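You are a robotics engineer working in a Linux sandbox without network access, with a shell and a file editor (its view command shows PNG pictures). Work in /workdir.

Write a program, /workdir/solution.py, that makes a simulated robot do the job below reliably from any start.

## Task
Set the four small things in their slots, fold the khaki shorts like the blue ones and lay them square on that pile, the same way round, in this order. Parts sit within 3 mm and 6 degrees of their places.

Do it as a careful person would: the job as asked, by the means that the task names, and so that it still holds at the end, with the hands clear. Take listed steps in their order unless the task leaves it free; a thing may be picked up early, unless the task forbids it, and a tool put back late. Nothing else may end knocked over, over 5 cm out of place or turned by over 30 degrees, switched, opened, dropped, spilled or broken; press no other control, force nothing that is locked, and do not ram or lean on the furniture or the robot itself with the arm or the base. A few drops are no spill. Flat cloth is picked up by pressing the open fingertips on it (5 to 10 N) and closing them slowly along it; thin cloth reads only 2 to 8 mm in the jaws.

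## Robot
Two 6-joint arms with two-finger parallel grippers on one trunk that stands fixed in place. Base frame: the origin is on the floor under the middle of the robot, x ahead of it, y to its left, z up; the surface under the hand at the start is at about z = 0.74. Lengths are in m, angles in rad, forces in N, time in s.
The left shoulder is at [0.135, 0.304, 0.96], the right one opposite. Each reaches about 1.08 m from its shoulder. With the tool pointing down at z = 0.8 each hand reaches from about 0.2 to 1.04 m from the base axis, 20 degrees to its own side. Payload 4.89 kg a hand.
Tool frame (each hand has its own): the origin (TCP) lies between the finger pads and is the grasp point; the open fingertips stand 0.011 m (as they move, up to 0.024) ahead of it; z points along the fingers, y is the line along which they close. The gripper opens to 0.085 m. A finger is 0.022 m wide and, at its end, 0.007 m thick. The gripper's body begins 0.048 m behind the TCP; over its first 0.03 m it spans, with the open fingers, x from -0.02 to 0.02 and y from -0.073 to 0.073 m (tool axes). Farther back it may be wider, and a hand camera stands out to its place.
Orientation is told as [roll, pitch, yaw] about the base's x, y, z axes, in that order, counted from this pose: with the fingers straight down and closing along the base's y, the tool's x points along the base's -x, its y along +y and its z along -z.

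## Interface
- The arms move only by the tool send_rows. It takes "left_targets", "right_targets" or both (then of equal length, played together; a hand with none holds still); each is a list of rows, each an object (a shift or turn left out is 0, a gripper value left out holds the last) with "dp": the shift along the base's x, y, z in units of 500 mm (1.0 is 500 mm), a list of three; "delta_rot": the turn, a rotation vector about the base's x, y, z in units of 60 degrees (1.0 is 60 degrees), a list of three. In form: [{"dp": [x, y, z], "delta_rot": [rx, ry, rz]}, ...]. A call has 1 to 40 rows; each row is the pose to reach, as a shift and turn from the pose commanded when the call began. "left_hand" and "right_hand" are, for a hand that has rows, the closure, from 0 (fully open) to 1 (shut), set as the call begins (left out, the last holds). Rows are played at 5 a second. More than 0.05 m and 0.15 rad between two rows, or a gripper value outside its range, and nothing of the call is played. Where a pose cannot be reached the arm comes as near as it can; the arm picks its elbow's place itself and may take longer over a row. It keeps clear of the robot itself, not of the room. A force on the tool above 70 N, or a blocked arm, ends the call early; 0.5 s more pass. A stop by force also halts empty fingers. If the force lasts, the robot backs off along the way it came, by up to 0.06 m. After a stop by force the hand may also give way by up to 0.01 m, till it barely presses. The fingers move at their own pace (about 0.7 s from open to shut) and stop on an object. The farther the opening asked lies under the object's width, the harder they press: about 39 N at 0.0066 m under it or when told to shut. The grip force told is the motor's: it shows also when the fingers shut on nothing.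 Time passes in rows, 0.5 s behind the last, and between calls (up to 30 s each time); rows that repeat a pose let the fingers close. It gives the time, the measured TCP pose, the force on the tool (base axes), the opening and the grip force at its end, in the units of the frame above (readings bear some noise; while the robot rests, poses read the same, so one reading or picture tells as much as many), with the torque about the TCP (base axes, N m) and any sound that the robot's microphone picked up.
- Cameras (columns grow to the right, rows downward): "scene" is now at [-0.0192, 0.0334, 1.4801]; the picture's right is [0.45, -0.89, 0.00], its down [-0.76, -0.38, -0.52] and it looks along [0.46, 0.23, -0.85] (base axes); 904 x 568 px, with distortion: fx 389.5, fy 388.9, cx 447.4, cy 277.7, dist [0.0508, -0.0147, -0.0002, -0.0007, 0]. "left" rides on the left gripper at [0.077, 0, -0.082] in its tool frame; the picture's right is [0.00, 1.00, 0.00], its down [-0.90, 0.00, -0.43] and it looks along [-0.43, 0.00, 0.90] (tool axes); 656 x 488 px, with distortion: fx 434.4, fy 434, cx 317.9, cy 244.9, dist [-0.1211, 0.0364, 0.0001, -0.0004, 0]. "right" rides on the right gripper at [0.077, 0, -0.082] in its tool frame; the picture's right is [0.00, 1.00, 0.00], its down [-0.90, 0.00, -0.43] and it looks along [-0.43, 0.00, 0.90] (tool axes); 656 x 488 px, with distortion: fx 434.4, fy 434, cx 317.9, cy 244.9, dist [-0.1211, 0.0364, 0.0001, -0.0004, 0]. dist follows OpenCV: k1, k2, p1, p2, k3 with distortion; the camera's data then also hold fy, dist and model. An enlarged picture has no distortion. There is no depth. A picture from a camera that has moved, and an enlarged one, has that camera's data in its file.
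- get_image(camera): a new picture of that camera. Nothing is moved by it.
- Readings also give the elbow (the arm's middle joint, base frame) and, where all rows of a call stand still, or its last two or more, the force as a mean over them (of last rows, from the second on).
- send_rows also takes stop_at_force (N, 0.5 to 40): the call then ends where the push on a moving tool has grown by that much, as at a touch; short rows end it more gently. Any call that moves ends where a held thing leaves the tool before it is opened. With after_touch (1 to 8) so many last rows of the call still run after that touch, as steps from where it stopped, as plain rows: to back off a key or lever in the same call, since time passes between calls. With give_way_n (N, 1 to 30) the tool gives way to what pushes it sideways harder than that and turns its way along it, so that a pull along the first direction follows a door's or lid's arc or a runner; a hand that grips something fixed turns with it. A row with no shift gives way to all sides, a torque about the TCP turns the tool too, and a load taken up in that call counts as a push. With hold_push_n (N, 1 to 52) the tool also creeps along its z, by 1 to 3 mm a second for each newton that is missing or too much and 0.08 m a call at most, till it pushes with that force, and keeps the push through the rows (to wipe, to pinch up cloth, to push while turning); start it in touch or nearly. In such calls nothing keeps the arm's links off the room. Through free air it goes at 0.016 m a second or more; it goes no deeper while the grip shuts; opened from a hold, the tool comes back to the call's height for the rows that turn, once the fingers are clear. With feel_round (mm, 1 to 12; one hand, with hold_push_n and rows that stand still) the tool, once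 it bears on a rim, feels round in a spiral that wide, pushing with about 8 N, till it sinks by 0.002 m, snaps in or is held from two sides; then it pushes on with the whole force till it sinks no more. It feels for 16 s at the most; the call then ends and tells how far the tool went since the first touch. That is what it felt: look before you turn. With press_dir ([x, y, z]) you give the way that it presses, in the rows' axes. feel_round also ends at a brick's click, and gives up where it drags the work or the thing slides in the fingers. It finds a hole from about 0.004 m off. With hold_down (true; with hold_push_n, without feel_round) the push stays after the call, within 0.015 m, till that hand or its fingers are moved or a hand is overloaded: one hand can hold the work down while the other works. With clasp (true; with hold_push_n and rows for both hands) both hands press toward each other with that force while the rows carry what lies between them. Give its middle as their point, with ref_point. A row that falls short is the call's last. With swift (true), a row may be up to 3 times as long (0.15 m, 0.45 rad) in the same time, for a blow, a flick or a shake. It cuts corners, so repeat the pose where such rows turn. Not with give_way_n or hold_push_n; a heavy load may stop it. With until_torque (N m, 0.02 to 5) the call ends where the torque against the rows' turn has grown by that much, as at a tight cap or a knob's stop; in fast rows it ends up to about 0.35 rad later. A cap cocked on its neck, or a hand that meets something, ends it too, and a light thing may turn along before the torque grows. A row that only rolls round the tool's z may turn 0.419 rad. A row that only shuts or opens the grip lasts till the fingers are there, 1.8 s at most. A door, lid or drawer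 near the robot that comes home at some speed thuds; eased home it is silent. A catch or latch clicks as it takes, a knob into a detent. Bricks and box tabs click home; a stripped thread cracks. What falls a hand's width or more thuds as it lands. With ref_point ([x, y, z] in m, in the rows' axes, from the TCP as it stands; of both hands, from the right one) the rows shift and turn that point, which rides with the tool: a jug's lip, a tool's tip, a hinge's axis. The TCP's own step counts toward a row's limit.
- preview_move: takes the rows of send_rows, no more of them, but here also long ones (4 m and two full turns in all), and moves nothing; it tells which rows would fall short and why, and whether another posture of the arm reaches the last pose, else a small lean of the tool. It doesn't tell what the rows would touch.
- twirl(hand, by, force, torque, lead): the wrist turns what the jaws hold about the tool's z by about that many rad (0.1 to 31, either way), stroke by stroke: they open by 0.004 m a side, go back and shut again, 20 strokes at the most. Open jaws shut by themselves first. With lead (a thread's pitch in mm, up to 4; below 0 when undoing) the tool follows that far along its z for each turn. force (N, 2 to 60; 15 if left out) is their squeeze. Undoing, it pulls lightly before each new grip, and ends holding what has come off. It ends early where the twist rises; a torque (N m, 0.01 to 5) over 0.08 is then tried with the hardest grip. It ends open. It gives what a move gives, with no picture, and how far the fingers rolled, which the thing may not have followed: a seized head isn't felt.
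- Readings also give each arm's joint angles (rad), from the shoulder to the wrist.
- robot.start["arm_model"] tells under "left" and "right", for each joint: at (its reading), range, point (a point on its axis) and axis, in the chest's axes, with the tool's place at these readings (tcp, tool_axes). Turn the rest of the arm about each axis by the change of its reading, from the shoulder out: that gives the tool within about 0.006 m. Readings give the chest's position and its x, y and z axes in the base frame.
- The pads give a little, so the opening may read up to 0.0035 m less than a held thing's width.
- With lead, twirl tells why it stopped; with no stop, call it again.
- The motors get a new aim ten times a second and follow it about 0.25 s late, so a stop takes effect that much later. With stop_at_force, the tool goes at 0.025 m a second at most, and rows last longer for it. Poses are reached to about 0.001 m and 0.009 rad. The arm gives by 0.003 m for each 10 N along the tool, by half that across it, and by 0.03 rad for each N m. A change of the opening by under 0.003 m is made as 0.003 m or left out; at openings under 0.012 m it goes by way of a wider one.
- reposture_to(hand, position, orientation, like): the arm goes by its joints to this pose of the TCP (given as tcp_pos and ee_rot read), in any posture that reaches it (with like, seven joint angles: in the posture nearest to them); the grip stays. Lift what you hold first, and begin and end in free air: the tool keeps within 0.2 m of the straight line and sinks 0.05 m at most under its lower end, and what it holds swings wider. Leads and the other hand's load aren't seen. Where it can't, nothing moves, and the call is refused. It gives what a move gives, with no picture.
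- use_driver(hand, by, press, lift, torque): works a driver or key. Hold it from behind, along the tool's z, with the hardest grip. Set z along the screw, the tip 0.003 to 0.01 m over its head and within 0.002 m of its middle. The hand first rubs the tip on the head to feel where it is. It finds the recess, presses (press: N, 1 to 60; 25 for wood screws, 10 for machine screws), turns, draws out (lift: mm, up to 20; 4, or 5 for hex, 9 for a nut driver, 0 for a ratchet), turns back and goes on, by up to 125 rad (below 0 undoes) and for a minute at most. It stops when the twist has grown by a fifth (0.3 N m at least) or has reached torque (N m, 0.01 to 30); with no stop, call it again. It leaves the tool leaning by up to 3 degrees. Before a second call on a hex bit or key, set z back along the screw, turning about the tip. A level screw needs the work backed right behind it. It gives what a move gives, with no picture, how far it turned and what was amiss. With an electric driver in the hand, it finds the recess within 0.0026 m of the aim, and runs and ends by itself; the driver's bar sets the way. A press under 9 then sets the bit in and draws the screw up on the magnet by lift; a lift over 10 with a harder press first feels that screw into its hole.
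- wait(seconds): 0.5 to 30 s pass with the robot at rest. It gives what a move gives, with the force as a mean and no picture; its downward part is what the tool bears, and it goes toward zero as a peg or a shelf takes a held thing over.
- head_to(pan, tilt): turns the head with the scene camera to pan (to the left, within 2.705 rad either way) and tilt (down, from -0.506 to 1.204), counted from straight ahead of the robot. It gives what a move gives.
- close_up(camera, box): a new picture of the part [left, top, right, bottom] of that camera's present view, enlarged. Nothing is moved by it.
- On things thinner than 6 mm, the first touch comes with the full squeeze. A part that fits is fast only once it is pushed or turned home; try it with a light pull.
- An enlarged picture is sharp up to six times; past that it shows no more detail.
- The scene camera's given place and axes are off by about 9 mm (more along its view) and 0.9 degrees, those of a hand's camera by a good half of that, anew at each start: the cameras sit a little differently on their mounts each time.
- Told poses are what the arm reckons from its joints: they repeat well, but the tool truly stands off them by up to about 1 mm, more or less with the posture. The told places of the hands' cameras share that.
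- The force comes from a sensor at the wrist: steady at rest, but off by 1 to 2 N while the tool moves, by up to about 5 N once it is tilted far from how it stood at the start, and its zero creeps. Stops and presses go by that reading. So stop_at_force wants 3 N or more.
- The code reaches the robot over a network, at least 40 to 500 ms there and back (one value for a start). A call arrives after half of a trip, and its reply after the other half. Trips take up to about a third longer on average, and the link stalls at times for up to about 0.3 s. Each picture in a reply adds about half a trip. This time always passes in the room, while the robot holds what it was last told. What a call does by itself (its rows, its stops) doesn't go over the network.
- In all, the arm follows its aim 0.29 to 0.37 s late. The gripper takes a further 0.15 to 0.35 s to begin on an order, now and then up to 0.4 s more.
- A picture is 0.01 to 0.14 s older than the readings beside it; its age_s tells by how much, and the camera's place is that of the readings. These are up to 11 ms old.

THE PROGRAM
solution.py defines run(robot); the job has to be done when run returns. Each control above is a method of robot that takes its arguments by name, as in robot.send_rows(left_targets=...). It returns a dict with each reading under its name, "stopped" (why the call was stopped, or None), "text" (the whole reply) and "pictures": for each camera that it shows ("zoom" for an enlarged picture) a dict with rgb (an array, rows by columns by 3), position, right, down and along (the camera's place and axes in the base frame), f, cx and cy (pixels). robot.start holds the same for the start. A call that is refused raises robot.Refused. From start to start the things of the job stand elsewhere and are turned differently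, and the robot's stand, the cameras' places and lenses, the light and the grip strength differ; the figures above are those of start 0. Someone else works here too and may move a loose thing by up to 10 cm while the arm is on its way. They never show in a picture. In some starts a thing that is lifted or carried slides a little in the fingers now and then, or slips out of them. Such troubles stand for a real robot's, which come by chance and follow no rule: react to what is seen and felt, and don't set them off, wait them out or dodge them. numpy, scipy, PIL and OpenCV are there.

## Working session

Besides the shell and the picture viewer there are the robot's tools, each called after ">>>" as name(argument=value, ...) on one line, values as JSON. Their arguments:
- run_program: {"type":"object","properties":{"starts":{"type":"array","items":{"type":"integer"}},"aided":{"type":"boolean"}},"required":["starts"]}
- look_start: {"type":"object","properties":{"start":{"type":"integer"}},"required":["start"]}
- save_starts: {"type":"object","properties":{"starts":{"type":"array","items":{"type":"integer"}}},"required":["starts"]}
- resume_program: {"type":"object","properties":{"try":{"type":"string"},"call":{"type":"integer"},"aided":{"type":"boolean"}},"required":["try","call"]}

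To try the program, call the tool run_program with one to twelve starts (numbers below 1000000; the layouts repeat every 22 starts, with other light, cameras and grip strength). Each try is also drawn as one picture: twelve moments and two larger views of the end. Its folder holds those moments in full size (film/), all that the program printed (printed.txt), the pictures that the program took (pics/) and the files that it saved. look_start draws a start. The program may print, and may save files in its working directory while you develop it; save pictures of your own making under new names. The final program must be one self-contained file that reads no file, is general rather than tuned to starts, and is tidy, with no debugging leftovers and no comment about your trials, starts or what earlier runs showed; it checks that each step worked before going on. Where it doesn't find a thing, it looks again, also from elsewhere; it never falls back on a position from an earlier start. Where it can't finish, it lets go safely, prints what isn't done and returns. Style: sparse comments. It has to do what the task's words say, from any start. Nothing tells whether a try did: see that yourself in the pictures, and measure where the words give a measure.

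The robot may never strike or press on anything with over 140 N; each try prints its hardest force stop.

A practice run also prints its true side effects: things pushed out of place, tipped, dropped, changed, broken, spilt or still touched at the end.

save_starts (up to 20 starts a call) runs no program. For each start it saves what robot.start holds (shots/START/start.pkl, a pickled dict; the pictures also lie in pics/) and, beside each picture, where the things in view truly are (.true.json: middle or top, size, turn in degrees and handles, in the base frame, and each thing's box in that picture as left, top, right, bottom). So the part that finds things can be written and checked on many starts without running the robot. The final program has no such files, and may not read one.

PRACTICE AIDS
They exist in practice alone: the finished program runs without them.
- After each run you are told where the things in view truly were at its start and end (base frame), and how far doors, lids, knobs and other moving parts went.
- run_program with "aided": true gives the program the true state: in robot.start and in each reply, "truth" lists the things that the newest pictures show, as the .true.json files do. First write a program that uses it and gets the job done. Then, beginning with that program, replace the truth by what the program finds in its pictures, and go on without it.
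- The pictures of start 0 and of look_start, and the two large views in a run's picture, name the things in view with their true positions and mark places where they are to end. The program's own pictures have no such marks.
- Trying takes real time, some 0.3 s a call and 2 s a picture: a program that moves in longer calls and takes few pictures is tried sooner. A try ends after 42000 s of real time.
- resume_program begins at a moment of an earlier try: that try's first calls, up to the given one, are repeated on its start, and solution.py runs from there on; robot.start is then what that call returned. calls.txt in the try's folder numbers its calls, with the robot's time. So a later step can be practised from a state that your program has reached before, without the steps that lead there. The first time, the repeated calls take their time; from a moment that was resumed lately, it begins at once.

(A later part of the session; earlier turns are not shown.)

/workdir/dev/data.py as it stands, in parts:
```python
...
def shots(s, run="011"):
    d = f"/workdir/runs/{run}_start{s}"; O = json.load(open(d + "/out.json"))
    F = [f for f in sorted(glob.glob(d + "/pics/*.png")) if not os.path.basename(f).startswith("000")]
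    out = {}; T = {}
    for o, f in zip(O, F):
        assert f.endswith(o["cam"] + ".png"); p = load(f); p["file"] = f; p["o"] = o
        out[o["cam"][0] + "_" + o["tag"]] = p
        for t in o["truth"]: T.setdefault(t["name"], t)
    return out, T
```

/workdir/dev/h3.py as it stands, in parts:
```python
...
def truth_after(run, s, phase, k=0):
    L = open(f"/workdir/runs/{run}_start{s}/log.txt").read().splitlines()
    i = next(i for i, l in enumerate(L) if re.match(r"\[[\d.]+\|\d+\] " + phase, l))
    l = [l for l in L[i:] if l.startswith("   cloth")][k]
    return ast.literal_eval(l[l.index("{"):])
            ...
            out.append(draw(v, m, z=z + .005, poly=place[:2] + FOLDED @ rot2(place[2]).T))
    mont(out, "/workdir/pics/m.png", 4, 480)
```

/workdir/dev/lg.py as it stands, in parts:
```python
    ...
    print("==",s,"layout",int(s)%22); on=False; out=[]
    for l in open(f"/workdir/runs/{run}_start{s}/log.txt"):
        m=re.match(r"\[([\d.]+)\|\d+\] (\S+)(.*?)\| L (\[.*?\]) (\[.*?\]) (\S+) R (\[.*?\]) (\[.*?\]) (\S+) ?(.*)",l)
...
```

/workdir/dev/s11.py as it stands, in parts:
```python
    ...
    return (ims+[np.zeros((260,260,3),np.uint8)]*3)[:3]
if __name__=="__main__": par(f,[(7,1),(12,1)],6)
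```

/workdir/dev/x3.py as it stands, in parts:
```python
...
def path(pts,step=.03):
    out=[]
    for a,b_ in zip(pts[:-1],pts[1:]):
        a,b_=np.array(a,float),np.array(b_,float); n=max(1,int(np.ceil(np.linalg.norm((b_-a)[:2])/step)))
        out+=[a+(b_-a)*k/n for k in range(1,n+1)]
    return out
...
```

```bash
cd /workdir && ls runs/015_start156 | head; grep -n "" runs/015_start156/calls.txt | sed -n 128,150p | cut -c1-260; grep -E "tip|ASTRAY|took" runs/015_start156/log.txt | sed -n 3,9p | cut -c1-230
```

```text
calls.txt
film
film.png
log.txt
pics
pics.jsonl
printed.txt
solution.py
128:128 152.3 s send_rows
129:129 152.4 s get_image
130:130 154.1 s send_rows
131:131 154.2 s get_image
132:132 155.6 s head_to
133:133 157.1 s send_rows
134:134 157.2 s get_image
135:135 158.7 s send_rows
136:136 162.1 s send_rows
137:137 166.8 s send_rows
138:138 167.6 s send_rows
139:139 169.5 s send_rows
140:140 169.6 s get_image
141:141 171.2 s send_rows
142:142 171.5 s get_image
143:143 171.6 s get_image
144:144 171.8 s get_image
145:145 173.3 s send_rows
146:146 173.4 s get_image
147:147 173.5 s get_image
148:148 173.6 s get_image
149:149 175.6 s send_rows
150:150 178.5 s send_rows
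[189.6|1761] tip left [0.6041, 0.0789, 1.015] 0.975 | L [0.462, 0.094, 1.008] [0.7, 0.3, 0.2] 0.0848 R [0.619, -0.0, 1.64] [-2.3, 0.0, -3.0] 0.0028 
[191.4|1799] ASTRAY left [0.6041, 0.0789, 1.015] 0.0578 | L [0.515, 0.144, 0.959] [0.6, 0.9, 0.9] 0.0848 R [0.619, -0.0, 1.64] [-2.9, -0.8, -3.5] 0.0024 
[193.9|1860] took left | L [0.514, 0.143, 0.959] [1.0, 1.0, 1.0] 0.0 R [0.62, -0.0, 1.64] [-1.8, -0.2, -2.7] 0.0028 
[195.4|1907] ASTRAY left [0.5047, 0.1626, 0.9531] 0.0042 | L [0.539, 0.134, 0.955] [0.8, 0.9, 0.9] 0.0848 R [0.62, 0.001, 1.64] [-2.1, 0.0, -2.8] 0.0028 
[199.2|2042] tip left [0.6063, 0.0771, 1.015] 1.015 | L [0.461, 0.094, 1.047] [1.1, 0.9, 0.3] 0.0848 R [0.62, 0.0, 1.639] [-1.6, -0.7, -2.9] 0.0028 
[200.8|2078] ASTRAY left [0.6063, 0.0771, 1.015] 0.044 | L [0.518, 0.143, 0.961] [1.1, 0.7, 1.1] 0.0848 R [0.619, -0.0, 1.64] [-2.6, -1.0, -2.6] 0.0028 
[203.3|2141] took left | L [0.519, 0.144, 0.96] [0.8, 0.7, 1.2] 0.0 R [0.62, -0.0, 1.64] [-1.9, -0.8, -2.5] 0.0028 
```

```bash
cd /workdir && grep -E "spread|ASTRAY|laid" runs/015_start168/log.txt | cut -c1-260;  grep -E "spread|ASTRAY|laid" runs/015_start163/log.txt | cut -c1-260; grep -hE " tip " runs/015_start*/log.txt | sed -E 's/\|[0-9]+\]//; s/\| L.*//' | awk '{print $3,$4,$5,$6,$7}' | tr '\n' ';' | cut -c1-5000
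```

```text
[209.1|2289] spread 0.6299 0.4 -0.0599 0.45 | L [0.58, 0.302, 1.55] [1.1, 1.4, -1.8] 0.0027 R [0.58, -0.303, 1.55] [-1.6, 0.3, -1.7] 0.0027 
[214.7|2509] ASTRAY left [0.8034, 0.9224, 0.8] 0.7479 | L [0.316, 0.942, 1.229] [-0.1, 0.2, -1.1] 0.0027 R [0.316, 0.337, 1.203] [-0.5, 0.9, -1.0] 0.0027 
[214.7|2509] ASTRAY right [0.7634, 0.3575, 0.8] 0.7558 | L [0.316, 0.942, 1.229] [-0.1, 0.2, -1.1] 0.0027 R [0.316, 0.337, 1.203] [-0.5, 0.9, -1.0] 0.0027 
[217.7|2627] ASTRAY left [0.2983, 0.9415, 1.3767] 0.0063 | L [0.309, 0.941, 1.288] [0.7, 1.0, -0.4] 0.0601 R [0.31, 0.334, 1.248] [-0.9, 0.1, -0.5] 0.0601 
[217.7|2627] ASTRAY right [0.2972, 0.3313, 1.3505] 0.0036 | L [0.309, 0.941, 1.288] [0.7, 1.0, -0.4] 0.0601 R [0.31, 0.334, 1.248] [-0.9, 0.1, -0.5] 0.0601 
[220.1|2635] laid | L [0.309, 0.941, 1.288] [0.7, 0.1, -0.5] 0.0601 R [0.449, 0.139, 1.051] [-1.2, -0.4, -0.2] 0.0601 
[204.1|2472] spread 0.6308 0.415 -0.0004 0.42 | L [0.579, 0.302, 1.55] [-0.6, -2.8, -0.8] 0.0023 R [0.58, -0.302, 1.549] [-1.4, 0.6, -0.4] 0.0027 
[220.3|2926] laid | L [0.813, 0.823, 0.918] [-1.1, -2.0, 1.1] 0.0601 R [0.45, 0.041, 1.049] [-1.3, 0.3, 0.3] 0.0597 
[307.6|4798] spread 0.6074 0.495 0.0718 0.21 | L [0.579, 0.29, 1.546] [-1.1, -3.8, -1.7] 0.0039 R [0.58, -0.291, 1.549] [-1.8, 1.5, 0.4] 0.0027 
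[313.3|4958] ASTRAY left [0.8726, 0.8119, 0.8] 0.7497 | L [0.325, 0.831, 1.188] [-0.2, -1.8, -1.7] 0.0039 R [0.325, 0.249, 1.199] [0.1, 1.6, -0.1] 0.0027 
[313.3|4958] ASTRAY right [0.8566, 0.2695, 0.8] 0.7708 | L [0.325, 0.831, 1.188] [-0.2, -1.8, -1.7] 0.0039 R [0.325, 0.249, 1.199] [0.1, 1.6, -0.1] 0.0027 
[316.4|5027] ASTRAY left [0.3074, 0.831, 1.3356] 0.0042 | L [0.321, 0.831, 1.218] [-0.2, -0.5, -0.7] 0.0601 R [0.324, 0.249, 1.207] [-0.3, 0.3, 1.0] 0.0597 
[316.4|5027] ASTRAY right [0.3082, 0.247, 1.3464] 0.0 | L [0.321, 0.831, 1.218] [-0.2, -0.5, -0.7] 0.0601 R [0.324, 0.249, 1.207] [-0.3, 0.3, 1.0] 0.0597 
[318.1|5031] laid | L [0.321, 0.83, 1.218] [0.1, -1.2, 0.0] 0.0601 R [0.45, 0.041, 1.05] [-0.7, 0.5, 0.6] 0.0597 
[345.8|5117] ASTRAY left [0.7272, 0.5407, 1.2262] 0.0041 | L [0.714, 0.54, 1.177] [0.2, 0.3, 0.3] 0.0846 R [0.42, -0.6, 1.13] [0.8, 1.1, 0.4] 0.085 
right [0.7063, -0.0101, 1.215] 1.2;left [0.6624, 0.0701, 0.995] 0.975;right [0.5953, -0.0523, 1.24] 1.175;left [0.5823, 0.0271, 1.015] 0.97;left [0.5961, 0.0148, 1.015] 1.015;right [0.6828, -0.0503, 1.21] 1.18;left [0.6833, 0.0782, 1.005] 0.97;right [0.636, -0.0222, 1.29] 1.27;left [0.5895, 0.0239, 1.035] 0.975;left [0.5733, 0.0381, 1.02] 0.97;left [0.673, -0.0845, 1.01] 1.02;left [0.5656, -0.022, 1.005] 1.01;left [0.5502, 0.0132, 1.005] 1.005;left [0.5497, 0.0133, 1.005] 1.005;right [0.6581, -0.0415, 1.205] 1.175;left [0.6041, 0.0789, 1.015] 0.975;left [0.6063, 0.0771, 1.015] 1.015;left [0.6059, 0.0785, 1.015] 1.015;left [0.6061, 0.0784, 1.015] 1.015;left [0.6062, 0.0784, 1.015] 1.015;left [0.6744, 0.0648, 1.16] 1.145;right [0.6166, -0.0928, 0.995] 0.97;right [0.6288, -0.0886, 0.995] 0.995;right [0.6287, -0.0887, 0.995] 0.995;right [0.6271, -0.0885, 0.995] 0.995;right [0.6273, -0.0887, 0.995] 0.995;right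 [0.6837, 0.0781, 1.335] 1.34;right [0.682, 0.0765, 1.335] 1.335;left [0.6165, 0.0349, 1.315] 1.3;right [0.574, -0.0378, 1.015] 0.97;right [0.5689, -0.0239, 1.01] 1.015;right [0.5699, -0.0248, 1.015] 1.01;right [0.5706, -0.0231, 1.015] 1.015;right [0.5702, -0.0235, 1.015] 1.015;left [0.6508, -0.0498, 1.225] 1.235;right [0.562, -0.0482, 1.03] 0.97;right [0.6123, -0.0628, 1.005] 1.03;right [0.6093, -0.0672, 1.005] 1.005;right [0.6081, -0.0678, 1.005] 1.005;right [0.6089, -0.0668, 1.005] 1.005;right [0.687, -0.0625, 1.21] 1.18;left [0.6086, 0.0659, 1.01] 0.97;left [0.611, 0.0629, 1.01] 1.01;left [0.6118, 0.0625, 1.01] 1.01;left [0.6116, 0.0627, 1.01] 1.01;left [0.6119, 0.0627, 1.01] 1.01;right [0.6558, -0.0397, 1.215] 1.175;left [0.6267, 0.088, 1.005] 0.97;left [0.6402, 0.0847, 1.005] 1.005;left [0.6459, -0.0673, 1.245] 1.245;right [0.6329, -0.0255, 1.01] 0.985;right [0.654, -0.0334, 1.29] 1.295;left [0.5685, 0.0067, 1.035] 0.97;right [0.6994, -0.0342, 1.21] 1.18;left [0.6134, 0.0664, 0.995] 0.97;left [0.6154, 0.0639, 0.995] 0.995;left [0.6146, 0.0637, 0.995] 0.995;left [0.6151, 0.0641, 0.995] 0.995;left [0.6153, 0.0637, 0.995] 0.995;left [0.6051, 0.0286, 1.18] 1.135;right [0.6348, -0.0398, 1.01] 0.97;left [0.6501, -0.0383, 1.22] 1.225;right [0.5293, 0.0028, 1.005] 0.97;right [0.5314, 0.0065, 1.005] 1.005;right [0.5311, 0.0055, 1.005] 1.005;right [0.5317, 0.0059, 1.005] 1.005;right [0.5313, 0.0043, 1.005] 1.005;right [0.631, -0.0692, 1.205] 1.18;left [0.6829, 0.0439, 1.015] 0.97;left [0.6452, -0.0577, 1.225] 1.225;right [0.6611, -0.0424, 1.01] 0.97;
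```

```bash
cd /workdir && cat > dev/pk.py <<'E'
"""pk.py RUN COLS W 'tag[:k[:nth]],...' starts : montage of the picture taken k pictures after (k>=0) / before (k<0) the nth trace line with that tag"""
import sys,re,json,glob,os,numpy as np,cv2
def pics(run,s):
    d=f"/workdir/runs/{run}_start{s}"; P=[json.loads(l) for l in open(d+"/pics.jsonl")]
    F=sorted(glob.glob(d+"/pics/*.png"),key=lambda f:int(os.path.basename(f).split("_")[0]))
    return d,P,F
def find(run,s,spec):
    d,P,F=pics(run,s); F=F[len(F)-len(P):]
    tag,k,n=(spec.split(":")+["-1","0"][len(spec.split(":"))-1:])[:3]; tag=tag.replace("_"," "); k=int(k); n=int(n)
    L=[l for l in open(d+"/log.txt")]; L=L[next((i for i,l in enumerate(L) if "] done" in l),0):]
    T=[float(l[1:].split("|")[0]) for l in L if re.match(r"\[[\d.]+\|\d+\] "+tag+r"( \[| [\d|lrN-]|  |$)",l) or (tag=="TROUBLE" and "] TROUBLE" in l)]
    if not -len(T)<=n<len(T): return None,None
    i=sum(p["t"]<=T[n]+0.051 for p in P)+k
    if k>=0 and i>0 and P[i-1]["t"]>T[n]-0.051: i-=1
    return (F[i],P[i]) if 0<=i<len(F) else (None,None)
if __name__=="__main__":
    run,cols,W=sys.argv[1],int(sys.argv[2]),int(sys.argv[3]); H=W*488//656; ims=[]
    for s in sys.argv[5].split(","):
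        for spec in sys.argv[4].split(","):
            s_,*n=s.split(":"); sp=spec if not n else ":".join((spec.split(":")+["-1"])[:2]+n)
            f,p=find(run,s_,sp); im=np.zeros((H,W,3),np.uint8)
            if f:
                im=cv2.imread(f)
                if im.shape[1]>700: im=im[:,70:834]
                im=cv2.resize(im,(W,H),interpolation=cv2.INTER_AREA); im=np.uint8(np.clip(im*(170/max(60,np.percentile(im,85))),0,255))
            cv2.putText(im,f"{s} {spec}",(3,14),0,.45,(255,255,0),1); ims.append(im)
    ims+=[ims[0]*0]*(-len(ims)%cols)
    cv2.imwrite("/workdir/pics/m.png",np.vstack([np.hstack(ims[i:i+cols]) for i in range(0,len(ims),cols)]))
E
ls runs/015_start160/pics | head -8; ls runs/015_start160/pics/*.png | wc -l; wc -l runs/015_start160/pics.jsonl; python3 dev/pk.py 015 4 420 'waistband,pinch:-1,halved:0,doubled' 154:0,154:1,155:0,160:0
```

```text
000_left.json
000_left.png
000_right.json
000_right.png
000_scene.json
000_scene.png
003_scene.json
003_scene.png
82
79 runs/015_start160/pics.jsonl
```

View /workdir/pics/m.png

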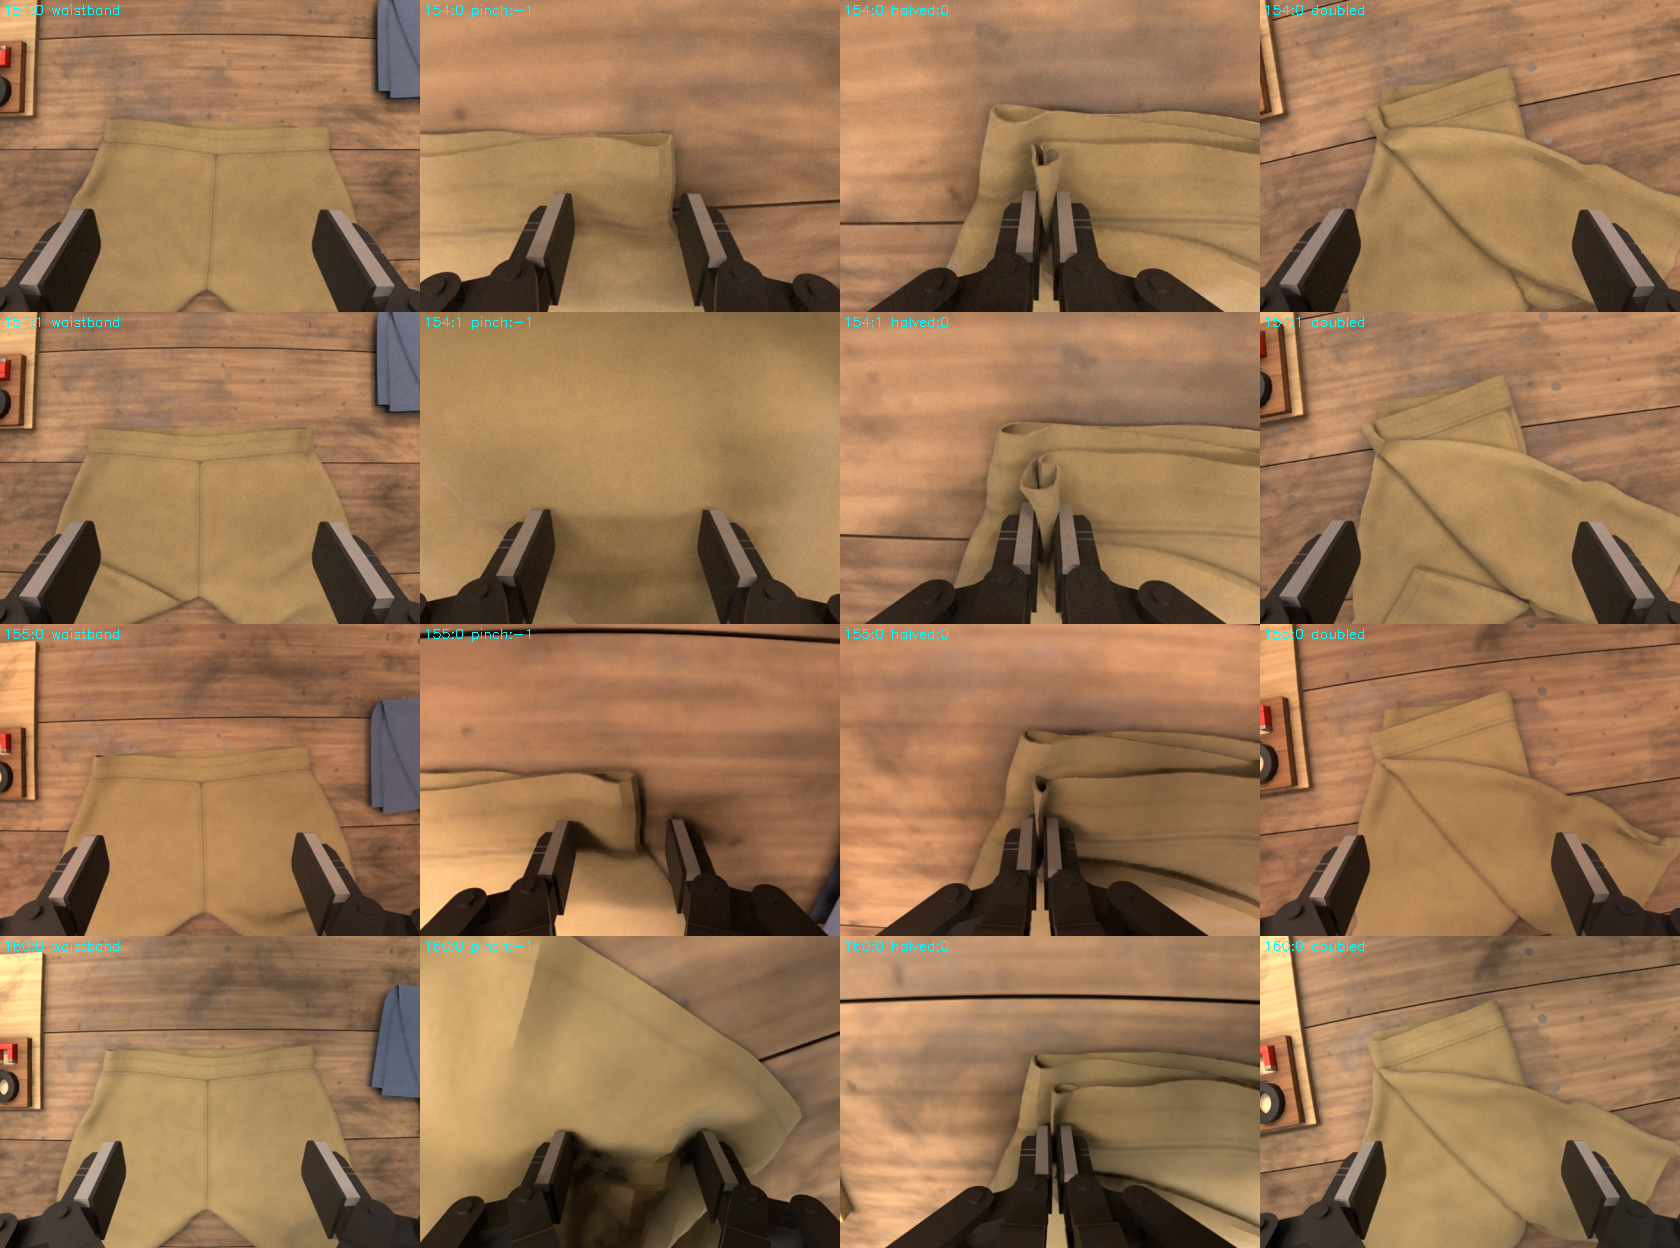

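```bash
cd /workdir && python3 dev/pk.py 015 4 420 'waistband,halved:0,doubled,doubled:1' 163,164,169,160
```

```text
(no output)
```

View /workdir/pics/m.png

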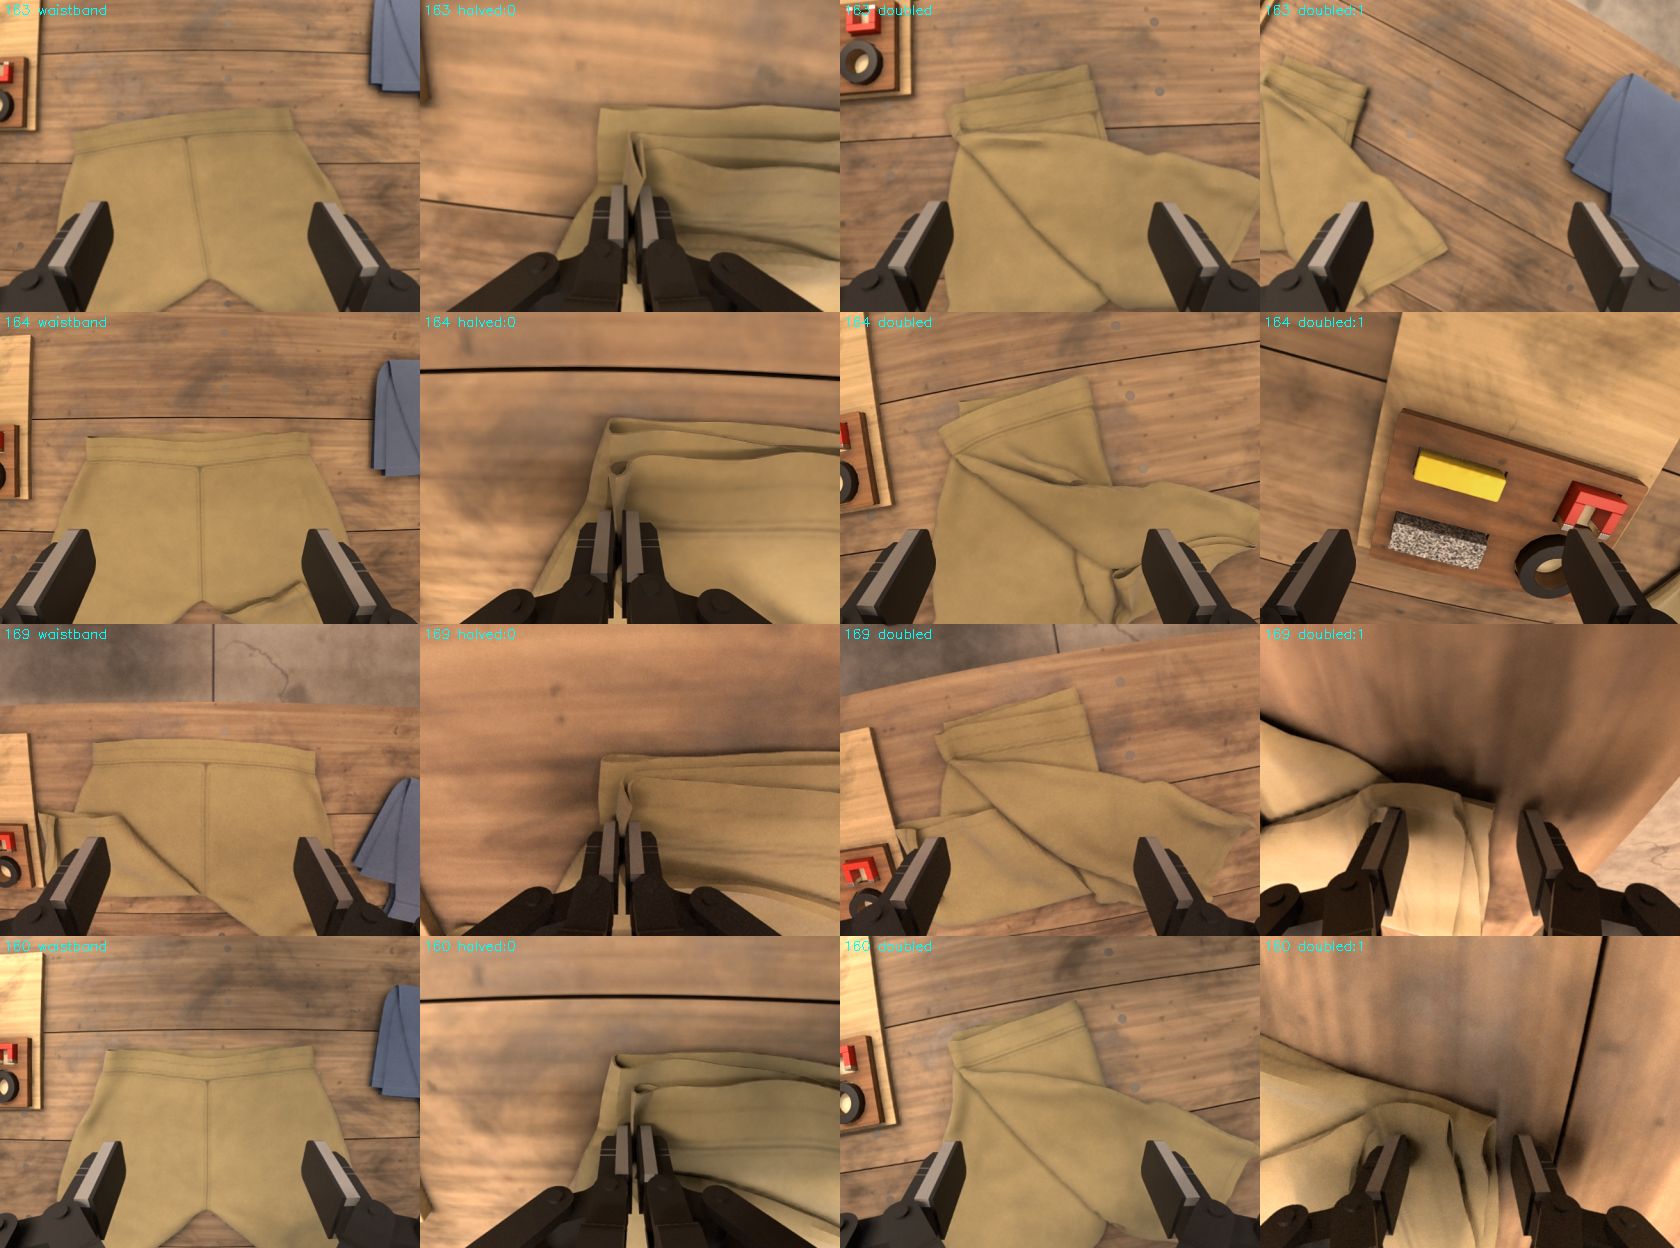

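```bash
cd /workdir && python3 dev/pk.py 015 4 420 'doubled:2,hanging:0,over_site:0,legs:0,pack,pack:1,drawn:0,edges' 160,169
```

```text
(no output)
```

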